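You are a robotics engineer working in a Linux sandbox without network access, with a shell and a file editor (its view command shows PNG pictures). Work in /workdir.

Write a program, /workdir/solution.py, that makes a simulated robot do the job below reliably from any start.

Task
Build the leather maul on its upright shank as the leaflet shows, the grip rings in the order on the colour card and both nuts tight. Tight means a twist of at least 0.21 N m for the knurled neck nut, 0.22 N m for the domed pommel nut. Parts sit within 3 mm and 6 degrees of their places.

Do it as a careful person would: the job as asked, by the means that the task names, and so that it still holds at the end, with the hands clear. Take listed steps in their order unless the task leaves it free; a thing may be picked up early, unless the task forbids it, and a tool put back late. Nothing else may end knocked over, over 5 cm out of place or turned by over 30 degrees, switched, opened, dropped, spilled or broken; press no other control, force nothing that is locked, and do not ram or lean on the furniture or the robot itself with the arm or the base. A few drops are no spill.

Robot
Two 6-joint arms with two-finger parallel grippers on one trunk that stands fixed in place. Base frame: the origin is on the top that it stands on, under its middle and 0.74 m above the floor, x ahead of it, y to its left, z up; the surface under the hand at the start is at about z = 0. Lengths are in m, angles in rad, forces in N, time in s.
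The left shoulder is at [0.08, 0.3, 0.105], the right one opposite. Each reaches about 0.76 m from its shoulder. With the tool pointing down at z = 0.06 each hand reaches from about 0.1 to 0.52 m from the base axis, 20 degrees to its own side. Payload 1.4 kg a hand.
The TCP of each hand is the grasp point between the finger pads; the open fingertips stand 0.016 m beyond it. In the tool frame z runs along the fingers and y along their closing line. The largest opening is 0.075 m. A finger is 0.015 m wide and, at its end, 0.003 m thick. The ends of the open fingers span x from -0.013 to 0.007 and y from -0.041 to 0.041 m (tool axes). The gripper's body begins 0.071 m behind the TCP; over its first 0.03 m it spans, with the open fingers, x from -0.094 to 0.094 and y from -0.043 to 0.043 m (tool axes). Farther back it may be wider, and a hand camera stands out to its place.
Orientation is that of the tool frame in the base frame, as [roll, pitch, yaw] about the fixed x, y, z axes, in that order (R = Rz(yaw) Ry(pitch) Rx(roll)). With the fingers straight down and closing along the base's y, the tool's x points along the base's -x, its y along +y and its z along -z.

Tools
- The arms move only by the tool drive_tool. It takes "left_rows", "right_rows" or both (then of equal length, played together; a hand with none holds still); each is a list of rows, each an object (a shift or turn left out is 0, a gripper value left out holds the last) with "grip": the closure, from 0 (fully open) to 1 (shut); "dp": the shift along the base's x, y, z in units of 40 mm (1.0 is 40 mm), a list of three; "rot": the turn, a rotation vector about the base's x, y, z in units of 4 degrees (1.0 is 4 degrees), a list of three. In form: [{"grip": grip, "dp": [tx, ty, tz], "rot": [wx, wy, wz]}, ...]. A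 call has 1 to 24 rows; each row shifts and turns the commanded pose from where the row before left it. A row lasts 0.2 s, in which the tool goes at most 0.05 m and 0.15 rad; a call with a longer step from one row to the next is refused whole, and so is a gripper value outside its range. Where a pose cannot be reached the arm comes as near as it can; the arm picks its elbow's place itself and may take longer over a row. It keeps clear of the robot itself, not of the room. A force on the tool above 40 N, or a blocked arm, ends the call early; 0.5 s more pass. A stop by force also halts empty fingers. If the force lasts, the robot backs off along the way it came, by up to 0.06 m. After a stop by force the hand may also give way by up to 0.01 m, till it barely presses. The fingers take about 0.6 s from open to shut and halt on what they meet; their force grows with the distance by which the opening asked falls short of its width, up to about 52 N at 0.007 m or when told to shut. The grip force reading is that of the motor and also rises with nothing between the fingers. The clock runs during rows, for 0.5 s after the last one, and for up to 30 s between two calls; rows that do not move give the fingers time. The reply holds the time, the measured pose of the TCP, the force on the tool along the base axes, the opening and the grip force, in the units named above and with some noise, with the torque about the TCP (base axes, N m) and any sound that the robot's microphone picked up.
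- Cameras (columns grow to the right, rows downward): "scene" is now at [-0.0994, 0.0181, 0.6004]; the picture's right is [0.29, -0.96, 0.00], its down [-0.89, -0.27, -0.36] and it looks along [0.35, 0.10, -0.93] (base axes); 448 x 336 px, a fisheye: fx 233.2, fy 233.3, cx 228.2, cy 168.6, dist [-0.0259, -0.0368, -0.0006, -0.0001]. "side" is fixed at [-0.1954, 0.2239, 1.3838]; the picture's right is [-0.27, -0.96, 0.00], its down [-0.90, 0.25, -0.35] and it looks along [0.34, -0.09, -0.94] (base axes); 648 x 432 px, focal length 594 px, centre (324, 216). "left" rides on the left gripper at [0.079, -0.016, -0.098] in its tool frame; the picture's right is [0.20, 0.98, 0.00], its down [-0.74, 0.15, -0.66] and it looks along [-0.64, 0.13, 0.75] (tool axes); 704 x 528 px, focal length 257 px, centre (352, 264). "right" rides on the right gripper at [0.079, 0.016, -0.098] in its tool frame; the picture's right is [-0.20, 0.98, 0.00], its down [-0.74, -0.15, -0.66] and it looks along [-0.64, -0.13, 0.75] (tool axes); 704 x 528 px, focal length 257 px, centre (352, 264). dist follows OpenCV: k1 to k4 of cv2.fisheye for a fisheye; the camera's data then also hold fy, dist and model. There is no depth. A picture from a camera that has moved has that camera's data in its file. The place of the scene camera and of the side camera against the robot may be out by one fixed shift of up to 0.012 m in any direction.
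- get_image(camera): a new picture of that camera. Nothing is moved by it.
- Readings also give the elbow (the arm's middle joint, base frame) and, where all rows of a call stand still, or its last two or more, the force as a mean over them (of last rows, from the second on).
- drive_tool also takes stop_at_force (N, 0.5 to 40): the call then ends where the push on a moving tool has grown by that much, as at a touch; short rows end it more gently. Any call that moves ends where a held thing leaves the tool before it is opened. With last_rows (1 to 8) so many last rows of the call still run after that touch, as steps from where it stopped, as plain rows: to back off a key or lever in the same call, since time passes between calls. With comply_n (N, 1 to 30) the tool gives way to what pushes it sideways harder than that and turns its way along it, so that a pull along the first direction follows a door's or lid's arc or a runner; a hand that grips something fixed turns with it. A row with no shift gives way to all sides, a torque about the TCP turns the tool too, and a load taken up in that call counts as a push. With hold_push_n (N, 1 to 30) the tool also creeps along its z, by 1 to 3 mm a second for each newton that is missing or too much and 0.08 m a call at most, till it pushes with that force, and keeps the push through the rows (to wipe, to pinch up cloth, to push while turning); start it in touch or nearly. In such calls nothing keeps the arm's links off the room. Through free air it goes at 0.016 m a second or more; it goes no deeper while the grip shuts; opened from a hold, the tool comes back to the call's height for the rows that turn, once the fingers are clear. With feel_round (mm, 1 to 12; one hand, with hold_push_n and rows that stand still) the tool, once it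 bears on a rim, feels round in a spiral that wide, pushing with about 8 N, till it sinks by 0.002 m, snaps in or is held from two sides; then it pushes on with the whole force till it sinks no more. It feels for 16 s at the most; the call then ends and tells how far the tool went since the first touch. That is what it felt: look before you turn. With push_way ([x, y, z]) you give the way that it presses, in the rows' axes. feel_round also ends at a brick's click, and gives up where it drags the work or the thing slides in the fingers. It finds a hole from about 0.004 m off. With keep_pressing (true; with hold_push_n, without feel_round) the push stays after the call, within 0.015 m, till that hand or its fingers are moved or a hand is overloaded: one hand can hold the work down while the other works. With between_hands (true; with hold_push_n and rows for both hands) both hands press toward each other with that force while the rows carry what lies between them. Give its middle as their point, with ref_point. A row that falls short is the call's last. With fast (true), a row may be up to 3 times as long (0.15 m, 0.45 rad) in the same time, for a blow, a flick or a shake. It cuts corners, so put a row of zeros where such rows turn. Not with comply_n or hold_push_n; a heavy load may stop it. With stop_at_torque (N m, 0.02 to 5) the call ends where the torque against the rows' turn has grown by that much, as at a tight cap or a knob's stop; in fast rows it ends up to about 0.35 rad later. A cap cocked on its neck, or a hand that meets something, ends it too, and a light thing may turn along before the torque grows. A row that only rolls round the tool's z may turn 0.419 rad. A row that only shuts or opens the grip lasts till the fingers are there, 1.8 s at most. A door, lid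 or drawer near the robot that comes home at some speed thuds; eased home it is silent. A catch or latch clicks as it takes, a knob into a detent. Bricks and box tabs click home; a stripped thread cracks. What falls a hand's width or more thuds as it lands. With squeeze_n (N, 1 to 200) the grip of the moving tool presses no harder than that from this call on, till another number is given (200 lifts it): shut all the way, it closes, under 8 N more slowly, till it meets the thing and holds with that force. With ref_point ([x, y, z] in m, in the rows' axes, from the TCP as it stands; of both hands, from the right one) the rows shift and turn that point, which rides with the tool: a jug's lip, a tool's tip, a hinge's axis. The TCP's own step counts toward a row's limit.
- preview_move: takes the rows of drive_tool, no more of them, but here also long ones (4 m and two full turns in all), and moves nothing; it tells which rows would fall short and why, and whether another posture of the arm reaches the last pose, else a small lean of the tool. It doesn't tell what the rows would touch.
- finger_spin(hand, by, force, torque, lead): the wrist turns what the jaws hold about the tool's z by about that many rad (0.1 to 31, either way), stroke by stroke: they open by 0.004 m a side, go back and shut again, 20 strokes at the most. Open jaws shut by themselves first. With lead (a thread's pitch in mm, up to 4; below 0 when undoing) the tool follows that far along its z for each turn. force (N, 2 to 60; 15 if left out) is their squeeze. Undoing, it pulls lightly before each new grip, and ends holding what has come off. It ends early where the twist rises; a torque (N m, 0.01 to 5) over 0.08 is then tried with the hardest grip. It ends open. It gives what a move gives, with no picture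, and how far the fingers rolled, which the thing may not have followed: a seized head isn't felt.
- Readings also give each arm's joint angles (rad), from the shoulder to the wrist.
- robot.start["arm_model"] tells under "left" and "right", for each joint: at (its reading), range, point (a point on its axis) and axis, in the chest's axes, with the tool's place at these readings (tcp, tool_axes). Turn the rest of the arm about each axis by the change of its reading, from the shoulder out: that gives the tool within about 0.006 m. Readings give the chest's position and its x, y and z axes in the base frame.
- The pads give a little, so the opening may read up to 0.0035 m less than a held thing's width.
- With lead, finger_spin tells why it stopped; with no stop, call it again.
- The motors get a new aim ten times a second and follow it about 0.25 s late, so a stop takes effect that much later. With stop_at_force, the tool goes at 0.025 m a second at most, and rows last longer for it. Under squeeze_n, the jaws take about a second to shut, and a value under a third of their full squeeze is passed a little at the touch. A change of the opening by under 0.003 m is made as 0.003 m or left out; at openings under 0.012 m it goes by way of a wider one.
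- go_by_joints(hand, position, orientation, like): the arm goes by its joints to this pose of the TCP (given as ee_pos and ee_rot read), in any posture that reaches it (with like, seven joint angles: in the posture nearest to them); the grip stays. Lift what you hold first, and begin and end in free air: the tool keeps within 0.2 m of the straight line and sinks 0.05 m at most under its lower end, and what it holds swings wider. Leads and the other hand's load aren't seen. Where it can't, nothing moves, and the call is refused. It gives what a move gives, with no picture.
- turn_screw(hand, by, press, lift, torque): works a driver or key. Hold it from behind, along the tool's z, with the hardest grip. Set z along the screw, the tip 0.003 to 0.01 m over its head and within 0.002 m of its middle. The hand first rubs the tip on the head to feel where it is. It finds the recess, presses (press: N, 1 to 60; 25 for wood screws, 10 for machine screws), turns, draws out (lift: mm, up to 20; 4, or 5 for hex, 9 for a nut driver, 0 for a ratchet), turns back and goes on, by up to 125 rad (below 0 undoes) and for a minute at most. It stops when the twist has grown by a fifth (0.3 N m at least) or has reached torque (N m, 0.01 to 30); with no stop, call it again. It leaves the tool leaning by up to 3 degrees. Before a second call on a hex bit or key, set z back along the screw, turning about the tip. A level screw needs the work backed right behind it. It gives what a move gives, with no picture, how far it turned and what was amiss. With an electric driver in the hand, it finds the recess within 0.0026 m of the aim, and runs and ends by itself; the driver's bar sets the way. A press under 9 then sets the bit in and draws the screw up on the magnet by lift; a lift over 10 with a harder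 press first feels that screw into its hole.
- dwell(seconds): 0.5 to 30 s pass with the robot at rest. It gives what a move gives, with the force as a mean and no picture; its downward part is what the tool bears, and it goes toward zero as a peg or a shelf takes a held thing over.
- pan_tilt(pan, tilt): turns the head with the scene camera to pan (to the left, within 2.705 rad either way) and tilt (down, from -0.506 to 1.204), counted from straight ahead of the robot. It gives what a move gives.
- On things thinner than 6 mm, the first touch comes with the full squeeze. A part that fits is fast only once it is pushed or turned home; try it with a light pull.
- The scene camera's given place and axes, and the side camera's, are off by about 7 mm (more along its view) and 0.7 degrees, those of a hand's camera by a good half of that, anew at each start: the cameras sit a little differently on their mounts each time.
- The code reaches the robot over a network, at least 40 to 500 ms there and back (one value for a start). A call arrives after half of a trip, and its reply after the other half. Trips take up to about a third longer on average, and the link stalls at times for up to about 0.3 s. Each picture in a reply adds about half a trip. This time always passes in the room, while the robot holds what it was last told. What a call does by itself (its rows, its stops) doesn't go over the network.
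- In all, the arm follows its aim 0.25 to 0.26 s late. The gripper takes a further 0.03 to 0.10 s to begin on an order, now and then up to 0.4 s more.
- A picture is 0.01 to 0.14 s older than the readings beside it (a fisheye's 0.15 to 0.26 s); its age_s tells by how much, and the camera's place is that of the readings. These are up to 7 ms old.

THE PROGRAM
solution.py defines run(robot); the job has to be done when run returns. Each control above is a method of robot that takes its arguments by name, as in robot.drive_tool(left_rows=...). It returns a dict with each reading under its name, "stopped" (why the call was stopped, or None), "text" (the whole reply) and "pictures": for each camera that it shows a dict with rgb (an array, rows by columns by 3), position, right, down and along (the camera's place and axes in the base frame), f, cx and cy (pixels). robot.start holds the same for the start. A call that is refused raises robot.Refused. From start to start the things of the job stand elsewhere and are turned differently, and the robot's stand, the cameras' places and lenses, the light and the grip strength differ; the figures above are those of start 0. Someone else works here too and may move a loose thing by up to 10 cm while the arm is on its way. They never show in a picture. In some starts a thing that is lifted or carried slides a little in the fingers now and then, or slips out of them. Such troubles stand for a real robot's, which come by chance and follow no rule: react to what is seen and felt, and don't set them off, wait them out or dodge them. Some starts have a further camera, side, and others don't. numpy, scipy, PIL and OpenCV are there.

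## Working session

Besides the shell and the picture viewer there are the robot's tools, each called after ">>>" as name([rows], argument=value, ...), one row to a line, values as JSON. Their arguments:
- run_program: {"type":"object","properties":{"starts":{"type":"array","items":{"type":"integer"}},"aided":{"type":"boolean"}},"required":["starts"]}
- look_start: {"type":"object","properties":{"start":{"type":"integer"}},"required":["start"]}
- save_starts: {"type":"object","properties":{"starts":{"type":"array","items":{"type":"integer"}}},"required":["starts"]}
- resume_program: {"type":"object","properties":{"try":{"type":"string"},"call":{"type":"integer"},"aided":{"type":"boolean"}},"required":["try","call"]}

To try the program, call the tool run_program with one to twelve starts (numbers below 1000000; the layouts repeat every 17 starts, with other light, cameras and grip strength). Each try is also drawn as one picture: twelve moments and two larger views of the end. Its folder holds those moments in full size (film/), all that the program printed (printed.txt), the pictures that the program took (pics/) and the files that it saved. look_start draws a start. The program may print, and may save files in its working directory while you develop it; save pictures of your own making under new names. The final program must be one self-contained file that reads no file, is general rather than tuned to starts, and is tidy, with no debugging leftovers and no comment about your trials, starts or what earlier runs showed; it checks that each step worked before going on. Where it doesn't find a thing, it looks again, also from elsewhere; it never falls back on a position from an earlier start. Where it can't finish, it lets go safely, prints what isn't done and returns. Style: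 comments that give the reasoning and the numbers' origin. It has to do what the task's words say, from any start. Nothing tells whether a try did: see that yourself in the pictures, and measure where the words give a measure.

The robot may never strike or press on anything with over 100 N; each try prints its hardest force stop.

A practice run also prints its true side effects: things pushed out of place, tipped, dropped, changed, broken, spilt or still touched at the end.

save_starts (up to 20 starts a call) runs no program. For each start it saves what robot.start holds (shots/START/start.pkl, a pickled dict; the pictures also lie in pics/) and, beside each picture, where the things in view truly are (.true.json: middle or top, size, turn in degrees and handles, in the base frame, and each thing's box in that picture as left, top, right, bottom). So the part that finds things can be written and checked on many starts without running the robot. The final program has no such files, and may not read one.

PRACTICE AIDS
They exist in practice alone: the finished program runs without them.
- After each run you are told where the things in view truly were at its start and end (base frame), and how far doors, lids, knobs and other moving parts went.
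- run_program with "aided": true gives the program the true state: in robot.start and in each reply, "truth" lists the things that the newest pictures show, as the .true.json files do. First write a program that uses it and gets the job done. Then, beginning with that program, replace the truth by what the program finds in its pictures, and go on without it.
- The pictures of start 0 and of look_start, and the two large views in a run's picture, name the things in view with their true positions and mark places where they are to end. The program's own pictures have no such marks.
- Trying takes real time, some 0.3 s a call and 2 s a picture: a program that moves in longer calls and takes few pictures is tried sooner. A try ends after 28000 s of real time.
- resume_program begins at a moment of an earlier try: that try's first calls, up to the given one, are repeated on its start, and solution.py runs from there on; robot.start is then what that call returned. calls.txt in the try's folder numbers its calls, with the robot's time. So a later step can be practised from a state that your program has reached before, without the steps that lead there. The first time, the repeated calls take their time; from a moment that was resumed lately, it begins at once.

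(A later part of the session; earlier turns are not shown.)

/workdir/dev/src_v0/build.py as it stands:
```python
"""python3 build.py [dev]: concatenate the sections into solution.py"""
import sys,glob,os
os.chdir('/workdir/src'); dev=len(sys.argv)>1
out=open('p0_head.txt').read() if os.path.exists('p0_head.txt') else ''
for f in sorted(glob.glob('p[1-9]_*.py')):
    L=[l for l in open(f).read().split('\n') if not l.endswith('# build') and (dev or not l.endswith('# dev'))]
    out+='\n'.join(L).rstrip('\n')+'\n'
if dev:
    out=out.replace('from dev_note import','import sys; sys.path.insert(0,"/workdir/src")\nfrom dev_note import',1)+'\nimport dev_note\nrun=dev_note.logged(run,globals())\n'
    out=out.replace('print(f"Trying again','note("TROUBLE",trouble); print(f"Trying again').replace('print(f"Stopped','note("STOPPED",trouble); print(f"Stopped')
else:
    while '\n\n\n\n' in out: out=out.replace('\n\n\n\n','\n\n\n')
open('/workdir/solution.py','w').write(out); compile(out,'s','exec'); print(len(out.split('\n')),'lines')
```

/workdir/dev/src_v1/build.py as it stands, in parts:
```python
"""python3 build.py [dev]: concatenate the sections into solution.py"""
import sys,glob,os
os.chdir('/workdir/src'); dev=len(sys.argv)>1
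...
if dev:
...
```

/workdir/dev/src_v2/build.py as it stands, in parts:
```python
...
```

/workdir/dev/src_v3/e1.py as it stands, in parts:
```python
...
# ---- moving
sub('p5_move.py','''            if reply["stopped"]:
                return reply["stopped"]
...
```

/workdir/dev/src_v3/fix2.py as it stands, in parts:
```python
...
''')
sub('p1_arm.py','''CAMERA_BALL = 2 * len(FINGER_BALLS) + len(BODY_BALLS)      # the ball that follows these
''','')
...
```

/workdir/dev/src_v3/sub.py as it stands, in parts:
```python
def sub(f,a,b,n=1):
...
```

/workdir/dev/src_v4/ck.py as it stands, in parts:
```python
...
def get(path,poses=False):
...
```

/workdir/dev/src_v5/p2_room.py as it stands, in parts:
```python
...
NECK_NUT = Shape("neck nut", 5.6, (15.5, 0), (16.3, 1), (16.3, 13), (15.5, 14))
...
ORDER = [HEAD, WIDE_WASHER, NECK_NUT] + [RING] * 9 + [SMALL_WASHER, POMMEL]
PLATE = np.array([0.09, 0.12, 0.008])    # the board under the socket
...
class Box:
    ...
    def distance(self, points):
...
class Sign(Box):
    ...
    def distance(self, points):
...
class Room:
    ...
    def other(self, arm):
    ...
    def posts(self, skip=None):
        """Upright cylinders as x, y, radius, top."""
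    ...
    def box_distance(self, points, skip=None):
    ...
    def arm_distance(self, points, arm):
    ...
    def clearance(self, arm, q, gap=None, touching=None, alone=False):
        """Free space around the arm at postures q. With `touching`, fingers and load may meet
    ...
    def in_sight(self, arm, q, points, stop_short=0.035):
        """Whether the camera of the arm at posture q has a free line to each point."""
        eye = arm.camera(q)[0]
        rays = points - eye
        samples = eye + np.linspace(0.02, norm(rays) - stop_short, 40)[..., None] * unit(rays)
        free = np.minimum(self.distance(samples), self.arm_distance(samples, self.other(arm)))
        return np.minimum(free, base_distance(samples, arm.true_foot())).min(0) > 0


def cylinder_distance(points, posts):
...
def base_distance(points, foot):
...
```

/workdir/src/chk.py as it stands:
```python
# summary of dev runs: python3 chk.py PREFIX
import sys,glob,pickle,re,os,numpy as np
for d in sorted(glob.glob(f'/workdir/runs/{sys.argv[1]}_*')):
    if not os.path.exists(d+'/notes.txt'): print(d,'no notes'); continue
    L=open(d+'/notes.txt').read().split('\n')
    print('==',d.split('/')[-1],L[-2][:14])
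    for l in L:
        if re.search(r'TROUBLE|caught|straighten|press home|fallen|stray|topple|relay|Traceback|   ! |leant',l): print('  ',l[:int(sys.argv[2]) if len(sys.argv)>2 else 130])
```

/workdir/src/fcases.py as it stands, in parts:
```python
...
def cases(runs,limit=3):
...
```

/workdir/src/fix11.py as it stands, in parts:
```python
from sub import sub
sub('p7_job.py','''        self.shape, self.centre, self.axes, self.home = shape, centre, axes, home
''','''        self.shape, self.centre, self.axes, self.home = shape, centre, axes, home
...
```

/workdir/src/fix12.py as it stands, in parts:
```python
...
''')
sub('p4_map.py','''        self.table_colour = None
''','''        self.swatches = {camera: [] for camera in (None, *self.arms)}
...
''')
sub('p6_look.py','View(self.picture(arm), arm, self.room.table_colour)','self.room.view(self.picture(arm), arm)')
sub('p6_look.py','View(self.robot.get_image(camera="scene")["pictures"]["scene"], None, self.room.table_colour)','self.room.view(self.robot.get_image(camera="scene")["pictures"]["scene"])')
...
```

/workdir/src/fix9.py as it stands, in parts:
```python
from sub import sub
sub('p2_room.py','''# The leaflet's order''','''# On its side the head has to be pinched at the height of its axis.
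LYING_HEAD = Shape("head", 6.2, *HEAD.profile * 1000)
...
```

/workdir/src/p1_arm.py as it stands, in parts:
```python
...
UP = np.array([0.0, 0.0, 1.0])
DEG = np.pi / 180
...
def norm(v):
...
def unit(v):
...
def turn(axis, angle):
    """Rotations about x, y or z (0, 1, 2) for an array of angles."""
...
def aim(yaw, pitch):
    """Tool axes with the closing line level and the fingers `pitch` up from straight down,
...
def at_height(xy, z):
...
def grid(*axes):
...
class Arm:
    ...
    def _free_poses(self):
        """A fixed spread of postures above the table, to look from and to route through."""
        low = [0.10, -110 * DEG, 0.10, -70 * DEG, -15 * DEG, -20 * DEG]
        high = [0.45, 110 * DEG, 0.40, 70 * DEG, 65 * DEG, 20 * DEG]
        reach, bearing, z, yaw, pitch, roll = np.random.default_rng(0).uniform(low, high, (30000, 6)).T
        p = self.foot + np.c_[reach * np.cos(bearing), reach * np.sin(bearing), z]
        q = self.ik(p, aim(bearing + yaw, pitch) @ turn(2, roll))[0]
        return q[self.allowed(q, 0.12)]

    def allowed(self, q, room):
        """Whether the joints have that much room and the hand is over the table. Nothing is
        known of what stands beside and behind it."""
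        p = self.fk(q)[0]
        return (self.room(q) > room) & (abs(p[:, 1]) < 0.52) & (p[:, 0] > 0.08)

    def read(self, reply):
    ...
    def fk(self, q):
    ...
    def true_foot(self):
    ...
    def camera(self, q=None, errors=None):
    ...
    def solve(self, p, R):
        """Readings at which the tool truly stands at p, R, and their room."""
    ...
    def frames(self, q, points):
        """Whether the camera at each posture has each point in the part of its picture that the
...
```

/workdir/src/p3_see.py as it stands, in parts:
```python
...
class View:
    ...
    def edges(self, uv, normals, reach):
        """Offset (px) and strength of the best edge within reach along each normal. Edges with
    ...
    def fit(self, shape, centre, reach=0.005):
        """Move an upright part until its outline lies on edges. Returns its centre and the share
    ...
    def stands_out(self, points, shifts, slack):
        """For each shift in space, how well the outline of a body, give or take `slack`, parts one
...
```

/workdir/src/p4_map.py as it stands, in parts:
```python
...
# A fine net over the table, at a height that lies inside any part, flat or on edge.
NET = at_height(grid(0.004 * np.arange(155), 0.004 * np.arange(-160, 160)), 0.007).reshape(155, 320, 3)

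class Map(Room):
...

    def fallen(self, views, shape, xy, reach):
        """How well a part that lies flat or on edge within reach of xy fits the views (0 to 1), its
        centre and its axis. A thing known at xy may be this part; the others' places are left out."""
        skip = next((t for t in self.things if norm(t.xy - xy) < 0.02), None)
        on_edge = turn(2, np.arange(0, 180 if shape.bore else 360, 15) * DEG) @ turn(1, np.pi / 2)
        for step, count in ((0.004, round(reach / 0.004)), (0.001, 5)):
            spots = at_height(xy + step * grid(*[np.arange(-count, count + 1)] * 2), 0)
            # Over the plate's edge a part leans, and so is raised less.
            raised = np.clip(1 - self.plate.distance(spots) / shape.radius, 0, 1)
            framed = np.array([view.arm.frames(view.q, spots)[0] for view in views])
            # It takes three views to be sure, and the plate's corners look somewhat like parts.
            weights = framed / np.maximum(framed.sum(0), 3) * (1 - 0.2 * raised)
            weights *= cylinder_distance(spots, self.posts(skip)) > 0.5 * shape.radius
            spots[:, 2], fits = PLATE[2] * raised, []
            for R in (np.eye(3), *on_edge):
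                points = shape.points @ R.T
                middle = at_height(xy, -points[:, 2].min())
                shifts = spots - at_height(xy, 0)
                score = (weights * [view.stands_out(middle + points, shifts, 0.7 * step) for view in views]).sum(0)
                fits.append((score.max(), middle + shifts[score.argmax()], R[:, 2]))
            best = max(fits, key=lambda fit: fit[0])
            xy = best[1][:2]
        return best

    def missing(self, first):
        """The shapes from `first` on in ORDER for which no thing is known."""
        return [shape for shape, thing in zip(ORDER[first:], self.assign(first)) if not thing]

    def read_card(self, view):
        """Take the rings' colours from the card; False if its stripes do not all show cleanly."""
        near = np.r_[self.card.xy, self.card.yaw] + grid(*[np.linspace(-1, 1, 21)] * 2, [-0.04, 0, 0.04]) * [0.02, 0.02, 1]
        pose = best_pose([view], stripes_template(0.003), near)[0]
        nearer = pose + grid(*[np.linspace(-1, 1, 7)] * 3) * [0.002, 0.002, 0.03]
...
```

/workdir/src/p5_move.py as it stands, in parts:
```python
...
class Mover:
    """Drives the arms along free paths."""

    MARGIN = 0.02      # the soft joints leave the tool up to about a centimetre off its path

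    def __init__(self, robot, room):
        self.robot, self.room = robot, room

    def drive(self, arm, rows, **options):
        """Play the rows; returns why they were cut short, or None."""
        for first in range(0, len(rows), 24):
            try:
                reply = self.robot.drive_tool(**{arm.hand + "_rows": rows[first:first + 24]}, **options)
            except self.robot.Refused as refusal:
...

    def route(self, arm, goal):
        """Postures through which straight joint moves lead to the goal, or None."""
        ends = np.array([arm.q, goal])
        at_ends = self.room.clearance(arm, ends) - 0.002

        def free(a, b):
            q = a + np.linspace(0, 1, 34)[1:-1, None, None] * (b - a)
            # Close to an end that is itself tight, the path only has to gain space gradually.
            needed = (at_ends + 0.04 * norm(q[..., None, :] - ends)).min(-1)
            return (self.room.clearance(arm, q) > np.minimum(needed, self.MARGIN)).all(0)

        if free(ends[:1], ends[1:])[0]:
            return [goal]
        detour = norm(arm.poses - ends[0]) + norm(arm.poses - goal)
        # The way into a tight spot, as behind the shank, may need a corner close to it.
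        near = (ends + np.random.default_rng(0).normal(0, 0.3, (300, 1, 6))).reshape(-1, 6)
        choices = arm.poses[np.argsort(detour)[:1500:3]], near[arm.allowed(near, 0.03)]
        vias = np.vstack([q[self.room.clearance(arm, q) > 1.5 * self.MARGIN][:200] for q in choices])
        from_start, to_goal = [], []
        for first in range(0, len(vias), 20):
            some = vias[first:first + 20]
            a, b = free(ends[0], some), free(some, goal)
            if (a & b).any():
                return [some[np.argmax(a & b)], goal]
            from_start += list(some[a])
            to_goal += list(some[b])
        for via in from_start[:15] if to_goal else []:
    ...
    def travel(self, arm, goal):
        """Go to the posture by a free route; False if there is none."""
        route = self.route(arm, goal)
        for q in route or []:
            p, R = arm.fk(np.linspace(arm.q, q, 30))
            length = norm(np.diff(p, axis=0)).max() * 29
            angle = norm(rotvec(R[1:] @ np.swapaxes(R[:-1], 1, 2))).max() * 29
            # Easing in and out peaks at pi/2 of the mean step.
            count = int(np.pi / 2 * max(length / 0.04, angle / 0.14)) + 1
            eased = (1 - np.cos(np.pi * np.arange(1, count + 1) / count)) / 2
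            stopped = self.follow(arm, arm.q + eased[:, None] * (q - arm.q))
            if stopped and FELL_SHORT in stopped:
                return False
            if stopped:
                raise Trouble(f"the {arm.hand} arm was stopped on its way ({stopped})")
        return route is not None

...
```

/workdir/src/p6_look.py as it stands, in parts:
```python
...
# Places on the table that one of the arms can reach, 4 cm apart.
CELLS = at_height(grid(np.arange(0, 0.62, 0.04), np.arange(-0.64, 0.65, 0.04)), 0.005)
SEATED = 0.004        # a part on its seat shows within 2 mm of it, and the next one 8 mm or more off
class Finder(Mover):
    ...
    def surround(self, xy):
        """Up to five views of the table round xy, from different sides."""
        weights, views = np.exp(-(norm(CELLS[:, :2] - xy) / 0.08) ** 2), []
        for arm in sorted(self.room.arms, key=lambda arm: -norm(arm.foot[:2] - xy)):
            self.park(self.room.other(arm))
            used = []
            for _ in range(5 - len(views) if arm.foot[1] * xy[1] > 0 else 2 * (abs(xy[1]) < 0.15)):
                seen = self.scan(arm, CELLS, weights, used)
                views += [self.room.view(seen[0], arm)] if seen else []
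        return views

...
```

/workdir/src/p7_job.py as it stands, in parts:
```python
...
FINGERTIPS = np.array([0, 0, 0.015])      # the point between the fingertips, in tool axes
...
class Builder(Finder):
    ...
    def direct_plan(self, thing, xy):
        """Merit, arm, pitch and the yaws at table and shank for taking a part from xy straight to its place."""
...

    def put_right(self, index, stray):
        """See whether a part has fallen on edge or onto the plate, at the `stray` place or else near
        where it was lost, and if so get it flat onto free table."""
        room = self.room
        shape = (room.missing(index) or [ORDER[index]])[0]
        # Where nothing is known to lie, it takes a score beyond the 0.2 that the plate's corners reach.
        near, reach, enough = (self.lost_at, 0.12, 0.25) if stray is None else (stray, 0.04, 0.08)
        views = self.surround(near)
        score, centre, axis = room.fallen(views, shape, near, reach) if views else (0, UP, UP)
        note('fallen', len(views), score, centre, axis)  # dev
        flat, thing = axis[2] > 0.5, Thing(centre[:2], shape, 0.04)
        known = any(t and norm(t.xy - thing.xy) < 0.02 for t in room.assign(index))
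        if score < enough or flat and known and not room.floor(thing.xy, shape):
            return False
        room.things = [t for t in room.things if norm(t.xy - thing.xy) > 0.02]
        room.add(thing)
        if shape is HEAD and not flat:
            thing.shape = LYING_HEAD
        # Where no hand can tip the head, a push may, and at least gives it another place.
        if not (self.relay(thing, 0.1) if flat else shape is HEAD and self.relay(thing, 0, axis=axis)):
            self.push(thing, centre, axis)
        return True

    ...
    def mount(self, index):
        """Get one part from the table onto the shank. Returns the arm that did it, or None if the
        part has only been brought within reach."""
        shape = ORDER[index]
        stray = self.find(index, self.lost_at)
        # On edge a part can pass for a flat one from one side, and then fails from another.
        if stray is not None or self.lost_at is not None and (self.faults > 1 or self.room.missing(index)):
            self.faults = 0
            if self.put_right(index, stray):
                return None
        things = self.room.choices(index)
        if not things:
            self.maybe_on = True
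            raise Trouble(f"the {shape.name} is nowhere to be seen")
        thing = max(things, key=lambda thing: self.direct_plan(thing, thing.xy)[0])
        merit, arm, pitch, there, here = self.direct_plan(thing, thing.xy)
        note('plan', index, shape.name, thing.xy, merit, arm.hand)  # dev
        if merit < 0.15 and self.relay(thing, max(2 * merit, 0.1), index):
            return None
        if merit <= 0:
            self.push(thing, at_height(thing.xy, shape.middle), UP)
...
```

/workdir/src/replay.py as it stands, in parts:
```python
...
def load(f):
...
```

```bash
cd /workdir/src; export OMP_NUM_THREADS=1; cat > fix13.py <<'EOF'
from sub import sub
s=open('p4_map.py').read()
a=s.index('    def fallen(self'); z=s.index('    def missing(self')
s=s[:a]+'''    def fallen(self, views, shape, xy, reach):
        """How well a part that lies flat, leans on the plate or stands on edge within reach of xy fits the
        views (0 to 1), its centre and its axis. A thing known at xy may be this part; the others are left out."""
        skip = next((t for t in self.things if norm(t.xy - xy) < 0.02), None)
        leaning = turn(2, self.plate.yaw + np.arange(4) * np.pi / 2) @ turn(1, 20 * DEG)
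        on_edge = turn(2, np.arange(0, 180 if shape.bore else 360, 15) * DEG) @ turn(1, np.pi / 2)

        def fits(middle, step, count, slack):
            spots = at_height(middle[:2] + step * grid(*[np.arange(-count, count + 1)] * 2), 0)
            free = np.minimum(cylinder_distance(spots, self.posts(skip)), self.box_distance(spots, self.plate))
            at_plate, on_plate = (self.plate.distance(spots) <= limit for limit in (shape.radius, 0))
            shown = np.array([view.arm.frames(view.q, spots)[0] & self.unhidden(view.p, spots + 0.01 * UP, 0.025, skip)
                              for view in views])
            # It takes three views to be sure. A part on the plate scores 0.5 or more, its bare corners up to 0.32.
            weights = shown / np.maximum(shown.sum(0), 3) * (free > 0.5 * shape.radius) * (1 - 0.45 * at_plate)
            shifts = at_height(spots - spots[0], PLATE[2] * on_plate)
            for R in (np.eye(3), *leaning, *on_edge):
                points = shape.points @ R.T
                centre = spots[0] - points[:, 2].min() * UP
                # The steel nut's side mirrors the table, so only its top stands out.
                points = points[shape.points[:, 2] > 0] if shape is NECK_NUT and R[2, 2] > 0.5 else points
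                scores = (weights * [view.stands_out(centre + points, shifts, slack) for view in views]).sum(0)
                scores *= at_plate & ~on_plate if 0.5 < R[2, 2] < 1 else 1
                yield from ((scores[k], centre + shifts[k], R[:, 2]) for k in np.argsort(-scores)[:40])

        likely = []
        for _, centre, _ in sorted(fits(xy, 0.0025, round(reach / 0.0025), 0.0035), key=lambda fit: -fit[0]):
            if len(likely) < 5 and all(norm(centre[:2] - other[:2]) > 0.02 for other in likely):
                likely.append(centre)
        return max((fit for centre in likely for fit in fits(centre, 0.001, 4, 0.0007)), key=lambda fit: fit[0])

'''+s[z:]
open('p4_map.py','w').write(s)
sub('p4_map.py','''NET = at_height(grid(0.004 * np.arange(155), 0.004 * np.arange(-160, 160)), 0.007).reshape(155, 320, 3)''',
'''NET = at_height(grid(0.004 * np.arange(-25, 165), 0.004 * np.arange(-175, 175)), 0.007).reshape(190, 350, 3)''')
sub('p2_room.py','''        eye = arm.camera(q)[0]
        rays = points - eye
        samples = eye + np.linspace(0.02, norm(rays) - stop_short, 40)[..., None] * unit(rays)
        free = np.minimum(self.distance(samples), self.arm_distance(samples, self.other(arm)))
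        return np.minimum(free, base_distance(samples, arm.true_foot())).min(0) > 0
''','''        samples = sight_lines(arm.camera(q)[0], points, stop_short)
        free = np.minimum(self.distance(samples), self.arm_distance(samples, self.other(arm)))
        return np.minimum(free, base_distance(samples, arm.true_foot())).min(0) > 0


def sight_lines(eye, points, stop_short):
    rays = points - eye
    return eye + np.linspace(0.02, norm(rays) - stop_short, 40)[..., None] * unit(rays)
''')
sub('p4_map.py','''            shown = np.array([view.arm.frames(view.q, spots)[0] & self.unhidden(view.p, spots + 0.01 * UP, 0.025, skip)
                              for view in views])
''','''            shown = np.array([view.arm.frames(view.q, spots)[0] for view in views])
            shown &= [self.distance(sight_lines(view.p, spots + 0.01 * UP, 0.025), skip).min(0) > 0 for view in views]
''')
sub('p6_look.py','grid(np.arange(0, 0.62, 0.04), np.arange(-0.64, 0.65, 0.04))','grid(np.arange(-0.08, 0.65, 0.04), np.arange(-0.68, 0.69, 0.04))')
sub('p6_look.py','''                views += [self.room.view(seen[0], arm)] if seen else []
''','''                if seen:
                    views.append(self.room.view(seen[0], arm))
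                    weights = weights * (1 - 0.5 * seen[1])
''')
sub('p7_job.py','''        """See whether a part has fallen on edge or onto the plate, at the `stray` place or else near
        where it was lost, and if so get it flat onto free table."""
        room = self.room
        shape = (room.missing(index) or [ORDER[index]])[0]
        # Where nothing is known to lie, it takes a score beyond the 0.2 that the plate's corners reach.
        near, reach, enough = (self.lost_at, 0.12, 0.25) if stray is None else (stray, 0.04, 0.08)
        views = self.surround(near)
''','''        """See whether a part has fallen on edge or onto the plate within `reach` of a place, and if so
        get it flat onto free table."""
        room = self.room
        views, shape = self.surround(near), (room.missing(index) or [ORDER[index]])[0]
''')
sub('p7_job.py','def put_right(self, index, stray):','def put_right(self, index, near, reach):')
sub('p7_job.py','''        if score < enough or flat and known''','''        # Where something is known to lie, a poor fit will do.
        if score < (0.22 if reach > 0.05 else 0.1) or flat and known''')
sub('p7_job.py','''        # On edge a part can pass for a flat one from one side, and then fails from another.
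        if stray is not None or self.lost_at is not None and (self.faults > 1 or self.room.missing(index)):
            self.faults = 0
            if self.put_right(index, stray):
                return None
''','''        # On edge a part can pass for a flat one from one side, and then fails from another.
        if self.faults > 1 or self.room.missing(index):
            self.faults = 0
            for near, reach in (stray, 0.04), (self.lost_at, 0.12), (self.room.plate.xy, 0.09):
                wanted = near is self.lost_at or self.room.missing(index)
                if wanted and near is not None and self.put_right(index, near, reach):
                    return None
''')
# routing
sub('p5_move.py','''    MARGIN = 0.02      # the soft joints leave the tool up to about a centimetre off its path

''','')
sub('p5_move.py','''    def route(self, arm, goal):
        """Postures through which straight joint moves lead to the goal, or None."""''','''    def route(self, arm, goal, margin):
        """Postures through which straight joint moves lead to the goal with this margin, or None."""''')
sub('p5_move.py','np.minimum(needed, self.MARGIN)','np.minimum(needed, margin)')
sub('p5_move.py','''        choices = arm.poses[np.argsort(detour)[:1500:3]], near[arm.allowed(near, 0.03)]
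        vias = np.vstack([q[self.room.clearance(arm, q) > 1.5 * self.MARGIN][:200] for q in choices])
''','''        close = cdist(arm.fk(near)[0], arm.fk(ends)[0]).min(1) < 0.15
        choices = arm.poses[np.argsort(detour)[:1500:3]], near[(arm.room(near) > 0.03) & (arm.over_table(near) | close)]
        vias = np.vstack([q[self.room.clearance(arm, q) > margin + 0.01][:200] for q in choices])
''')
sub('p5_move.py','''        route = self.route(arm, goal)
''','''        # The soft joints leave the tool a centimetre off its path, and at speed up to two.
        route = self.route(arm, goal, 0.035) or self.route(arm, goal, 0.02)
''')
sub('p1_arm.py','''        return q[self.allowed(q, 0.12)]

    def allowed(self, q, room):
        """Whether the joints have that much room and the hand is over the table. Nothing is
        known of what stands beside and behind it."""
        p = self.fk(q)[0]
        return (self.room(q) > room) & (abs(p[:, 1]) < 0.52) & (p[:, 0] > 0.08)
''','''        return q[(self.room(q) > 0.12) & self.over_table(q)]

    def over_table(self, q):
        """Whether the hand is well inside the table's edges. Nothing is known of what stands beyond."""
        p = self.fk(q)[0]
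        return (abs(p[:, 1]) < 0.52) & (p[:, 0] > 0.08)
''')
EOF
python3 fix13.py; grep -n "allowed\|MARGIN" p*.py | cut -c1-140; cat > t60.py <<'EOF'
from fcases import *
import time
np.set_printoptions(precision=3,suppress=True)
for run,c,l,b,sel,odd in cases(['048_start199','048_start200','048_start202','048_start203','048_start204'],3):
    room=b.room
    V=[room.view(load(f),room.arms[cam=='right']) for cam,f in sel[-5:]]
    shape=(room.missing(b.done) or [ORDER[b.done]])[0]
    near=np.array(re.findall(r'\[([^\[\]]*)\]',l)[1].split()[:2],float)
    t=time.time(); f=room.fallen(V,shape,near,0.12)
    print(run[-3:],c,shape.name,f'{f[0]:.2f}',f[1],f[2].round(2),'TRUE' if any(norm(o[1][:2]-f[1][:2])<.012 for o in odd) else '',round(time.time()-t))
b=get('/workdir/runs/048_start204/ck_1401.pkl',True); room=b.room
th=min(room.things,key=lambda t:t.xy[0]); m,arm,pitch,there,here=b.direct_plan(th,th.xy); print(th.xy,m,arm.hand,pitch/DEG,there/DEG)
arm.gap=0.048
R=aim(there,pitch); q,rm=arm.solve(at_height(th.xy,0.063)-R@FINGERTIPS,R); print(q,rm,room.clearance(arm,q),arm.q)
for mg in (.035,.02):
    t=time.time(); print(mg,b.route(arm,q,mg),time.time()-t)
EOF
python3 t60.py 2>&1 | sed 's/array//g' | cut -c1-200
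```

```text
p6_look.py:115:    def look_at(self, arm, points, merit, used=(), depth=0.035, allowed=lambda q: True):
p6_look.py:123:                               lambda q: self.room.in_sight(arm, q, points, depth).all() and allowed(q))
199 594 ring 0.78 [0.373 0.183 0.005] [0. 0. 1.] TRUE 5
200 561 ring 0.81 [ 0.224 -0.169  0.005] [0. 0. 1.] TRUE 4
200 592 ring 0.18 [ 0.284 -0.146  0.013] [0. 0. 1.]  4
200 825 small washer 0.70 [ 0.354 -0.346  0.004] [0. 0. 1.] TRUE 4
202 220 neck nut 0.68 [ 0.267 -0.004  0.007] [0. 0. 1.] TRUE 4
203 163 neck nut 0.59 [ 0.272 -0.249  0.007] [0. 0. 1.] TRUE 4
203 497 ring 0.64 [ 0.381 -0.099  0.005] [0. 0. 1.] TRUE 4
203 781 ring 0.28 [ 0.284 -0.086  0.013] [0. 0. 1.] TRUE 4
204 618 ring 0.29 [0.259 0.005 0.013] [0. 0. 1.] TRUE 4
204 875 ring 0.56 [0.37  0.057 0.005] [0. 0. 1.] TRUE 4
204 1009 ring 0.66 [0.374 0.05  0.005] [0. 0. 1.] TRUE 4
[-0.067 -0.102] 0.7775102368716662 right 35.0 80.56728386414166
[ 2.39  -0.419  2.373  0.734  0.487  0.894] 0.6289433926473582 0.015242601336235662 [-0.416 -0.784  1.802  1.269 -0.003  0.015]
0.035 None 0.8166515827178955
0.02 [([ 2.869, -0.748,  2.482,  0.867,  0.378,  1.069]), ([ 2.39 , -0.419,  2.373,  0.734,  0.487,  0.894])] 0.500962495803833
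```

```bash
cd /workdir/src; export OMP_NUM_THREADS=1; cat inject; python3 build.py && python3 unused.py; python3 build.py dev; mkdir -p ../dev/src_v6; cp p* ../dev/src_v6/
```

```text
0.45
2252 lines
attrs never read set()
long []
2297 lines
```

>>> run_program(starts=[205,206,207,208,209,218], aided=true)

```text
start 205: the program ran to its end; ended at 1745 s after 1022 calls; force stops 0; side effects: none; picture: runs/049_start205/film.png
truly, at the start (base frame, m): maul head middle [0.104, -0.107, 0.03], turned -146.0 degrees; wide brass washer middle [0.224, -0.103, 0.004], turned 180.0 degrees; leather grip ring middle [0.361, -0.323, 0.005], turned 68.0 degrees; leather grip ring middle [0.391, 0.062, 0.005], turned 27.0 degrees; leather grip ring middle [0.326, -0.191, 0.005], turned -138.0 degrees; leather grip ring middle [0.235, 0.266, 0.005], turned -165.0 degrees; leather grip ring middle [0.195, 0.028, 0.005], turned 8.0 degrees; leather grip ring middle [0.335, -0.254, 0.005], turned -127.0 degrees; leather grip ring middle [0.222, 0.201, 0.005], turned 150.0 degrees; leather grip ring middle [0.352, -0.089, 0.005], turned -88.0 degrees; leather grip ring middle [0.358, 0.133, 0.005], turned 156.0 degrees; small brass washer middle [0.368, -0.034, 0.004], turned 54.0 degrees; knurled neck nut middle [0.253, -0.369, 0.007], turned 105.0 degrees; domed pommel nut middle [0.291, -0.115, 0.011], turned -105.0 degrees; colour card middle [0.416, 0.291, 0.068], turned -53.0 degrees; leaflet middle [0.536, -0.234, 0.133], turned -91.0 degrees
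truly, at the end (base frame, m): maul head middle [0.28, 0.011, 0.05], turned -97.0 degrees; wide brass washer middle [0.28, 0.011, 0.084], turned 170.0 degrees; leather grip ring middle [0.28, 0.01, 0.157], turned 107.0 degrees; leather grip ring middle [0.28, 0.01, 0.117], turned 8.0 degrees; leather grip ring middle [0.28, 0.01, 0.127], turned -131.0 degrees; leather grip ring middle [0.28, 0.01, 0.107], turned -158.0 degrees; leather grip ring middle [0.28, 0.01, 0.147], turned -4.0 degrees; leather grip ring middle [0.28, 0.01, 0.137], turned -84.0 degrees; leather grip ring middle [0.28, 0.01, 0.167], turned 131.0 degrees; leather grip ring middle [0.28, 0.01, 0.177], turned -52.0 degrees; leather grip ring middle [0.28, 0.01, 0.187], turned 146.0 degrees; small brass washer middle [0.28, 0.01, 0.195], turned 7.0 degrees; knurled neck nut middle [0.28, 0.01, 0.095], turned 152.0 degrees; domed pommel nut middle [0.28, 0.01, 0.21], turned -145.0 degrees; colour card middle [0.416, 0.291, 0.068], turned -53.0 degrees; leaflet middle [0.536, -0.234, 0.133], turned -91.0 degrees
Trying again: the right arm was stopped (injected: the held thing left the tool).
Trying again: the right arm was stopped (injected: the held thing left the tool).
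Trying again: the left arm was stopped (injected: the held thing left the tool).
Trying again: the right arm was stopped (injected: the held thing left the tool).
Trying again: the right arm was stopped (injected: the held thing left the tool).
Trying again: the fingers did not close on the ring.
Trying again: the right arm was stopped (injected: the held thing left the tool).
Trying again: the right arm was stopped (injected: the held thing left the tool).
Trying again: the left arm was stopped (injected: the held thing left the tool).
Trying again: the right arm was stopped (injected: the held thing left the tool).
end [1745.0, 1022] 119 928

start 206: the program ran to its end; ended at 2477 s after 1357 calls; force stops 0; side effects: none; picture: runs/049_start206/film.png
truly, at the start (base frame, m): maul head middle [0.239, 0.142, 0.03], turned 40.0 degrees; wide brass washer middle [0.166, 0.026, 0.004], turned -8.0 degrees; leather grip ring middle [0.232, -0.024, 0.005], turned 77.0 degrees; leather grip ring middle [0.133, 0.24, 0.005], turned 98.0 degrees; leather grip ring middle [0.191, -0.181, 0.005], turned 82.0 degrees; leather grip ring middle [0.331, 0.36, 0.005], turned 130.0 degrees; leather grip ring middle [0.249, 0.231, 0.005], turned 44.0 degrees; leather grip ring middle [0.306, -0.204, 0.005], turned -89.0 degrees; leather grip ring middle [0.34, -0.13, 0.005], turned -31.0 degrees; leather grip ring middle [0.401, -0.038, 0.005], turned 154.0 degrees; leather grip ring middle [0.472, 0.051, 0.005], turned 124.0 degrees; small brass washer middle [0.395, -0.321, 0.004], turned 101.0 degrees; knurled neck nut middle [0.137, -0.085, 0.007], turned -55.0 degrees; domed pommel nut middle [0.417, -0.109, 0.011], turned -25.0 degrees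; colour card middle [0.539, 0.269, 0.068], turned -107.0 degrees; leaflet middle [0.586, -0.221, 0.133], turned -90.0 degrees
truly, at the end (base frame, m): maul head middle [0.33, 0.009, 0.05], turned 11.0 degrees; wide brass washer middle [0.33, 0.011, 0.084], turned 128.0 degrees; leather grip ring middle [0.33, 0.011, 0.157], turned 49.0 degrees; leather grip ring middle [0.33, 0.011, 0.177], turned 49.0 degrees; leather grip ring middle [0.33, 0.011, 0.167], turned -98.0 degrees; leather grip ring middle [0.33, 0.01, 0.137], turned 68.0 degrees; leather grip ring middle [0.33, 0.01, 0.147], turned 171.0 degrees; leather grip ring middle [0.331, 0.01, 0.107], turned -74.0 degrees; leather grip ring middle [0.33, 0.011, 0.127], turned -22.0 degrees; leather grip ring middle [0.33, 0.01, 0.117], turned 116.0 degrees; leather grip ring middle [0.33, 0.011, 0.187], turned 105.0 degrees; small brass washer middle [0.33, 0.011, 0.195], turned 134.0 degrees; knurled neck nut middle [0.33, 0.01, 0.095], turned -27.0 degrees; domed pommel nut middle [0.33, 0.01, 0.21], turned -37.0 degrees; colour card middle [0.539, 0.269, 0.068], turned -107.0 degrees; maul shank middle [0.33, 0.01, 0.11], turned -91.0 degrees
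Trying again: the left arm was stopped (injected: the held thing left the tool).
Trying again: the right arm was stopped (injected: the held thing left the tool).
Trying again: the left arm was stopped (injected: the held thing left the tool).
Trying again: the left arm was stopped (injected: the held thing left the tool).
Trying again: the left arm was stopped (injected: the held thing left the tool).
Trying again: the ring is not on the shank.
Trying again: the left arm finds no free way.
Trying again: the left arm finds no free way.
Trying again: the left arm finds no free way.
Trying again: the left arm finds no free way.
Trying again: the left arm was stopped (injected: the held thing left the tool).
Trying again: the right arm was stopped (injected: the held thing left the tool).
Trying again: the left arm was stopped (injected: the held thing left the tool).
Trying again: the right arm was stopped (injected: the held thing left the tool).
Trying again: the left arm was stopped (injected: the held thing left the tool).
Trying again: the right arm was stopped (injected: the held thing left the tool).
end [2477.0, 1357] 178 1407

start 207: the program ran to its end; ended at 7552 s after 3264 calls; force stops 0; side effects: none; picture: runs/049_start207/film.png
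truly, at the start (base frame, m): maul head middle [0.437, 0.109, 0.03], turned -86.0 degrees; wide brass washer middle [0.434, 0.273, 0.004], turned 121.0 degrees; leather grip ring middle [0.345, -0.192, 0.005], turned -80.0 degrees; leather grip ring middle [0.219, 0.285, 0.005], turned -69.0 degrees; leather grip ring middle [0.336, -0.126, 0.005], turned -22.0 degrees; leather grip ring middle [0.229, -0.048, 0.005], turned -139.0 degrees; leather grip ring middle [0.331, 0.337, 0.005], turned 38.0 degrees; leather grip ring middle [0.101, -0.133, 0.005], turned -145.0 degrees; leather grip ring middle [0.496, 0.04, 0.005], turned 71.0 degrees; leather grip ring middle [0.418, -0.286, 0.005], turned -34.0 degrees; leather grip ring middle [0.196, 0.063, 0.005], turned 82.0 degrees; small brass washer middle [0.241, 0.007, 0.004], turned 3.0 degrees; knurled neck nut middle [0.164, -0.143, 0.007], turned -163.0 degrees; domed pommel nut middle [0.439, -0.199, 0.011], turned 19.0 degrees; leaflet middle [0.599, -0.24, 0.133], turned -90.0 degrees; colour card middle [0.603, 0.175, 0.068], turned -85.0 degrees
truly, at the end (base frame, m): maul head middle [0.33, 0.009, 0.05], turned -106.0 degrees; wide brass washer middle [0.33, 0.01, 0.084], turned 82.0 degrees; leather grip ring middle [0.272, -0.09, 0.005], turned -66.0 degrees; leather grip ring middle [0.219, 0.285, 0.005], turned -69.0 degrees; leather grip ring middle [0.26, -0.072, 0.012], turned -18.0 degrees; leather grip ring middle [0.33, 0.01, 0.137], turned -141.0 degrees; leather grip ring middle [0.33, 0.01, 0.147], turned -31.0 degrees; leather grip ring middle [0.33, 0.009, 0.107], turned 147.0 degrees; leather grip ring middle [0.33, 0.01, 0.127], turned 75.0 degrees; leather grip ring middle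 [0.33, 0.01, 0.117], turned 32.0 degrees; leather grip ring middle [0.196, 0.063, 0.005], turned 82.0 degrees; small brass washer middle [0.241, 0.007, 0.004], turned 3.0 degrees; knurled neck nut middle [0.33, 0.01, 0.095], turned -104.0 degrees; domed pommel nut middle [0.439, -0.199, 0.011], turned 19.0 degrees; maul shank middle [0.33, 0.01, 0.11], turned -91.0 degrees; leaflet middle [0.599, -0.24, 0.133], turned -90.0 degrees
Trying again: the left arm was stopped (injected: the held thing left the tool).
Trying again: the left arm was stopped (injected: the held thing left the tool).
Trying again: the left arm was stopped (injected: the held thing left the tool).
Trying again: the left arm was stopped (injected: the held thing left the tool).
Trying again: the right arm was stopped (injected: the held thing left the tool).
Trying again: the right arm was stopped (injected: the held thing left the tool).
Trying again: the left arm was stopped (injected: the held thing left the tool).
Trying again: the left arm was stopped (injected: the held thing left the tool).
Trying again: the ring is nowhere to be seen.
Trying again: the ring is not on the shank.
Trying again: the ring is nowhere to be seen.
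Trying again: the ring is not on the shank.
Trying again: the ring is nowhere to be seen.
Trying again: the ring is not on the shank.
Trying again: the ring is nowhere to be seen.
Trying again: the ring is not on the shank.
Trying again: the ring is nowhere to be seen.
Trying again: the ring is not on the shank.
Trying again: the ring is nowhere to be seen.
Trying again: the ring is not on the shank.
Trying again: the ring is nowhere to be seen.
Trying again: the ring is not on the shank.
Stopped: the ring could not be put on. Not done: ring, ring, ring, ring, small washer, pommel nut.
end [7552.2, 3264] 881 3239

start 208: the program ran to its end; ended at 2730 s after 1503 calls; force stops 0; side effects: none; picture: runs/049_start208/film.png
truly, at the start (base frame, m): maul head middle [0.201, 0.102, 0.03], turned -121.0 degrees; wide brass washer middle [0.267, 0.332, 0.004], turned -169.0 degrees; leather grip ring middle [0.37, 0.066, 0.005], turned 16.0 degrees; leather grip ring middle [0.266, 0.397, 0.005], turned -3.0 degrees; leather grip ring middle [0.443, -0.019, 0.005], turned -35.0 degrees; leather grip ring middle [0.381, 0.327, 0.005], turned 155.0 degrees; leather grip ring middle [0.421, 0.477, 0.005], turned 155.0 degrees; leather grip ring middle [0.216, -0.026, 0.005], turned -69.0 degrees; leather grip ring middle [0.452, 0.143, 0.005], turned -148.0 degrees; leather grip ring middle [0.313, -0.002, 0.005], turned 76.0 degrees; leather grip ring middle [0.255, 0.475, 0.005], turned -47.0 degrees; small brass washer middle [0.438, -0.076, 0.004], turned -174.0 degrees; knurled neck nut middle [0.285, 0.088, 0.007], turned 94.0 degrees; domed pommel nut middle [0.144, -0.049, 0.011], turned -96.0 degrees; maul shank middle [0.33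, 0.21, 0.11], turned -90.0 degrees; colour card middle [0.606, 0.422, 0.068], turned -92.0 degrees
truly, at the end (base frame, m): maul head middle [0.33, 0.21, 0.05], turned -29.0 degrees; wide brass washer middle [0.33, 0.211, 0.084], turned 141.0 degrees; leather grip ring middle [0.33, 0.21, 0.137], turned 33.0 degrees; leather grip ring middle [0.33, 0.21, 0.117], turned -85.0 degrees; leather grip ring middle [0.33, 0.21, 0.167], turned 29.0 degrees; leather grip ring middle [0.33, 0.21, 0.157], turned 172.0 degrees; leather grip ring middle [0.33, 0.211, 0.147], turned 108.0 degrees; leather grip ring middle [0.33, 0.211, 0.107], turned -41.0 degrees; leather grip ring middle [0.33, 0.21, 0.127], turned 151.0 degrees; leather grip ring middle [0.33, 0.21, 0.177], turned 132.0 degrees; leather grip ring middle [0.33, 0.21, 0.187], turned -113.0 degrees; small brass washer middle [0.33, 0.21, 0.195], turned -151.0 degrees; knurled neck nut middle [0.33, 0.21, 0.095], turned 92.0 degrees; domed pommel nut middle [0.33, 0.21, 0.21], turned -35.0 degrees; maul shank middle [0.33, 0.21, 0.11], turned -91.0 degrees
Trying again: the left arm was stopped (injected: the held thing left the tool).
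Trying again: the left arm was stopped (injected: the held thing left the tool).
Trying again: the left arm was stopped (injected: the held thing left the tool).
Trying again: the left arm was stopped (injected: the held thing left the tool).
Trying again: the ring is not on the shank.
Trying again: the left arm was stopped (injected: the held thing left the tool).
Trying again: the left arm was stopped (injected: the held thing left the tool).
Trying again: the left arm was stopped (injected: the held thing left the tool).
Trying again: the left arm was stopped (injected: the held thing left the tool).
Trying again: the left arm was stopped (injected: the held thing left the tool).
Trying again: the left arm was stopped (injected: the held thing left the tool).
Trying again: the left arm was stopped (injected: the held thing left the tool).
Trying again: the ring is not on the shank.
Trying again: the left arm was stopped (injected: the held thing left the tool).
end [2730.3, 1503] 210 1387

start 209: the program ran to its end; ended at 2723 s after 1508 calls; force stops 0; side effects: none; picture: runs/049_start209/film.png
truly, at the start (base frame, m): maul head middle [0.294, 0.128, 0.03], turned -82.0 degrees; wide brass washer middle [0.128, 0.069, 0.004], turned 164.0 degrees; leather grip ring middle [0.152, -0.152, 0.005], turned -142.0 degrees; leather grip ring middle [0.268, 0.417, 0.005], turned -33.0 degrees; leather grip ring middle [0.274, -0.249, 0.005], turned -50.0 degrees; leather grip ring middle [0.442, 0.256, 0.005], turned 35.0 degrees; leather grip ring middle [0.27, 0.274, 0.005], turned -180.0 degrees; leather grip ring middle [0.236, 0.008, 0.005], turned 116.0 degrees; leather grip ring middle [0.34, 0.237, 0.005], turned -122.0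 degrees; leather grip ring middle [0.153, -0.086, 0.005], turned 150.0 degrees; leather grip ring middle [0.181, 0.163, 0.005], turned -40.0 degrees; small brass washer middle [0.352, -0.085, 0.004], turned 10.0 degrees; knurled neck nut middle [0.408, -0.046, 0.007], turned -16.0 degrees; domed pommel nut middle [0.283, -0.128, 0.011], turned 178.0 degrees; leaflet middle [0.558, -0.312, 0.133], turned -92.0 degrees; colour card middle [0.575, 0.171, 0.068], turned -74.0 degrees
truly, at the end (base frame, m): maul head middle [0.33, 0.01, 0.05], turned -89.0 degrees; wide brass washer middle [0.33, 0.011, 0.084], turned -96.0 degrees; leather grip ring middle [0.331, 0.01, 0.137], turned -122.0 degrees; leather grip ring middle [0.33, 0.01, 0.177], turned -123.0 degrees; leather grip ring middle [0.33, 0.01, 0.167], turned 173.0 degrees; leather grip ring middle [0.33, 0.01, 0.157], turned -37.0 degrees; leather grip ring middle [0.33, 0.01, 0.147], turned 119.0 degrees; leather grip ring middle [0.33, 0.01, 0.107], turned 104.0 degrees; leather grip ring middle [0.331, 0.01, 0.127], turned -155.0 degrees; leather grip ring middle [0.33, 0.01, 0.117], turned 179.0 degrees; leather grip ring middle [0.33, 0.01, 0.187], turned -67.0 degrees; small brass washer middle [0.33, 0.01, 0.195], turned -13.0 degrees; knurled neck nut middle [0.33, 0.01, 0.095], turned -45.0 degrees; domed pommel nut middle [0.33, 0.01, 0.21], turned 106.0 degrees; leaflet middle [0.558, -0.312, 0.133], turned -92.0 degrees; maul shank middle [0.33, 0.01, 0.11], turned -91.0 degrees
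Trying again: the right arm was stopped (injected: the held thing left the tool).
Trying again: the neck nut is not on the shank.
Trying again: the left arm was stopped (injected: the held thing left the tool).
Trying again: the left arm was stopped (injected: the held thing left the tool).
Trying again: the left arm was stopped (injected: the held thing left the tool).
Trying again: the ring is not on the shank.
Trying again: the left arm was stopped (injected: the held thing left the tool).
Trying again: the pommel nut is not on the shank.
end [2723.3, 1508] 200 1364

start 218: the program ran to its end; ended at 2492 s after 1268 calls; force stops 0; side effects: none; picture: runs/049_start218/film.png
truly, at the start (base frame, m): maul head middle [0.334, 0.575, 0.03], turned -81.0 degrees; wide brass washer middle [0.137, 0.498, 0.004], turned -81.0 degrees; leather grip ring middle [0.275, 0.111, 0.005], turned 138.0 degrees; leather grip ring middle [0.194, 0.195, 0.005], turned 104.0 degrees; leather grip ring middle [0.234, 0.021, 0.005], turned -177.0 degrees; leather grip ring middle [0.426, 0.491, 0.005], turned 120.0 degrees; leather grip ring middle [0.285, 0.319, 0.005], turned -43.0 degrees; leather grip ring middle [0.435, 0.334, 0.005], turned 91.0 degrees; leather grip ring middle [0.413, 0.122, 0.005], turned -151.0 degrees; leather grip ring middle [0.265, -0.039, 0.005], turned -40.0 degrees; leather grip ring middle [0.513, 0.249, 0.005], turned -86.0 degrees; small brass washer middle [0.371, -0.005, 0.004], turned 151.0 degrees; knurled neck nut middle [0.145, 0.046, 0.007], turned -118.0 degrees; domed pommel nut middle [0.35, 0.06, 0.011], turned 166.0 degrees; maul shank middle [0.33, 0.21, 0.11], turned -90.0 degrees; colour card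 middle [0.622, 0.416, 0.068], turned -102.0 degrees
truly, at the end (base frame, m): maul head middle [0.33, 0.21, 0.05], turned -176.0 degrees; wide brass washer middle [0.33, 0.21, 0.084], turned 73.0 degrees; leather grip ring middle [0.331, 0.21, 0.107], turned 70.0 degrees; leather grip ring middle [0.33, 0.211, 0.177], turned 77.0 degrees; leather grip ring middle [0.33, 0.211, 0.167], turned -141.0 degrees; leather grip ring middle [0.33, 0.211, 0.137], turned -79.0 degrees; leather grip ring middle [0.33, 0.21, 0.147], turned -34.0 degrees; leather grip ring middle [0.33, 0.21, 0.157], turned 109.0 degrees; leather grip ring middle [0.33, 0.211, 0.127], turned -165.0 degrees; leather grip ring middle [0.33, 0.21, 0.117], turned -1.0 degrees; leather grip ring middle [0.33, 0.211, 0.187], turned -92.0 degrees; small brass washer middle [0.33, 0.211, 0.195], turned -110.0 degrees; knurled neck nut middle [0.33, 0.21, 0.095], turned -98.0 degrees; domed pommel nut middle [0.33, 0.21, 0.21], turned -162.0 degrees; maul shank middle [0.33, 0.21, 0.11], turned -91.0 degrees
Trying again: the fingers do not get down beside the head.
Trying again: the left arm was stopped on its way (something was in the way).
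Trying again: the head is no longer where it was.
Trying again: the left arm was stopped (injected: the held thing left the tool).
Trying again: the left arm was stopped (injected: the held thing left the tool).
Trying again: the left arm was stopped (injected: the held thing left the tool).
Trying again: the left arm was stopped (injected: the held thing left the tool).
Trying again: the left arm was stopped (injected: the held thing left the tool).
Trying again: the ring is not on the shank.
Trying again: the left arm was stopped (injected: the held thing left the tool).
Trying again: the left arm was stopped (injected: the held thing left the tool).
Trying again: the small washer is not on the shank.
Trying again: the left arm was stopped (injected: the held thing left the tool).
end [2491.7, 1268] 155 1319
```

```bash
cd /workdir/src; export OMP_NUM_THREADS=1; sed -i 's/{sys.argv\[1\]}_\*/{sys.argv[1]}*/' chk.py; python3 chk.py 049_start207 | grep -v "straighten\|injected" | tail -42 | head -24;  python3 chk.py 049_start206 | grep -v "straighten\|injected"; python3 chk.py 049_start218 | grep -v "straighten\|injected"; python3 crops.py 049_start207 0.262 -0.08 800 1100 8
```

```text
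   [4169s #1901] TROUBLE the ring is not on the shank
   [4396s #1998] stray 0.647 [ 0.27 -0.1 ]
   [4427s #2011] fallen 5 0.093 [ 0.26 -0.1   0.02] [0. 1. 0.]
   [4458s #2023] fallen 5 0.178 [0.35 0.05 0.01] [0. 0. 1.]
   [4503s #2038] fallen 5 0.174 [0.35 0.05 0.01] [0. 0. 1.]
   [4503s #2038] TROUBLE the ring is nowhere to be seen
   [4598s #2081] TROUBLE the ring is not on the shank
   [4838s #2176] stray 0.497 [ 0.28 -0.1 ]
   [4876s #2190] fallen 5 0.173 [0.35 0.05 0.01] [0. 0. 1.]
   [4919s #2204] fallen 5 0.179 [0.35 0.05 0.01] [0. 0. 1.]
   [4919s #2204] TROUBLE the ring is nowhere to be seen
   [5013s #2245] TROUBLE the ring is not on the shank
   [5250s #2340] stray 0.596 [ 0.27 -0.1 ]
   [5279s #2353] fallen 5 0.216 [ 0.26 -0.08  0.02] [0.5  0.87 0.  ]
   [5279s #2353] topple left [ 0.26 -0.08  0.02] [0.5  0.87 0.  ] [ 0.27 -0.06  0.02] [ 0.25 -0.09  0.02]
   [5540s #2458] stray 0.716 [ 0.27 -0.1 ]
   [5575s #2472] fallen 5 0.071 [ 0.26 -0.1   0.02] [0.26 0.97 0.  ]
   [5610s #2486] fallen 5 0.167 [0.28 0.02 0.02] [-0.5   0.87  0.  ]
   [5647s #2498] fallen 5 0.175 [0.35 0.05 0.01] [0. 0. 1.]
   [5647s #2498] TROUBLE the ring is nowhere to be seen
   [5739s #2536] TROUBLE the ring is not on the shank
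   [5969s #2631] stray 0.598 [ 0.25 -0.07]
   [5995s #2643] fallen 5 0.364 [ 0.26 -0.08  0.02] [0.26 0.97 0.  ]
   [5995s #2643] topple left [ 0.26 -0.08  0.02] [0.26 0.97 0.  ] [ 0.26 -0.06  0.02] [ 0.25 -0.1   0.02]
== 049_start206 [2471s #1354] 
   [245s #144]    ! drive_tool heard: thud
   [647s #382] relay [ 0.39 -0.04] [0.42 0.12] [-10.26  10.   -26.53  10.  ]
   [894s #538]    ! drive_tool heard: thud
   [945s #560] fallen 5 0.65 [0.22 0.05 0.01] [0. 0. 1.]
   [962s #569]    ! drive_tool heard: thud
   [996s #587]    ! drive_tool heard: thud
   [1131s #651] TROUBLE the ring is not on the shank
   [1367s #755] fallen 5 0.155 [0.34 0.06 0.01] [0. 0. 1.]
   [1410s #771] fallen 5 0.152 [0.34 0.06 0.01] [0. 0. 1.]
   [1410s #771] relay [0.   0.19] [0.14 0.14] [-158.79  -28.    -14.38  -28.  ]
   [1452s #786] TROUBLE the left arm finds no free way
   [1467s #787] TROUBLE the left arm finds no free way
   [1481s #788] TROUBLE the left arm finds no free way
   [1495s #789] TROUBLE the left arm finds no free way
   [1563s #808] fallen 5 0.513 [0.   0.19 0.01] [0. 0. 1.]
   [1563s #808] relay [0.   0.19] [0.14 0.14] [-180.55  -20.    -63.38  -20.  ]
   [1676s #872]    ! drive_tool heard: thud
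   [1792s #945]    ! drive_tool heard: thud
   [1828s #963] fallen 5 0.165 [ 0.34 -0.04  0.01] [0. 0. 1.]
   [1856s #976]    ! drive_tool heard: thud
   [1901s #1004] caught [-0.15 -1.22 30.86] 8.422 [-0.9  0.6  4.4]
   [1934s #1023]    ! drive_tool stopped in row 1 (left hand): the held thing left the tool; the commanded pose is now the measured o
   [1956s #1037] relay [0.12 0.24] [0.16 0.22] [  0.7  -35.    24.44 -35.  ]
== 049_start218 [2486s #1265] 
   [135s #57] TROUBLE the fingers do not get down beside the head
   [145s #60] TROUBLE the left arm was stopped on its way (something was in the way)
   [214s #89] TROUBLE the head is no longer where it was
   [786s #397]    ! drive_tool heard: thud
   [830s #415] fallen 5 0.827 [0.36 0.33 0.01] [0. 0. 1.]
   [1083s #554]    ! drive_tool heard: thud
   [1125s #571] fallen 5 0.814 [0.42 0.26 0.01] [0. 0. 1.]
   [1153s #586]    ! drive_tool heard: thud
   [1298s #649] TROUBLE the ring is not on the shank
   [1350s #671] fallen 5 0.131 [0.29 0.17 0.01] [0. 0. 1.]
   [1388s #685] fallen 5 0.163 [0.29 0.16 0.01] [0. 0. 1.]
   [1413s #697]    ! drive_tool heard: thud
   [1758s #898]    ! drive_tool heard: thud
   [1898s #961] TROUBLE the small washer is not on the shank
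   [1950s #985] fallen 5 0.17 [0.35 0.16 0.01] [0. 0. 1.]
   [1989s #1001] fallen 5 0.193 [0.35 0.16 0.01] [0. 0. 1.]
   [2077s #1048]    ! drive_tool heard: thud
8 ok
```

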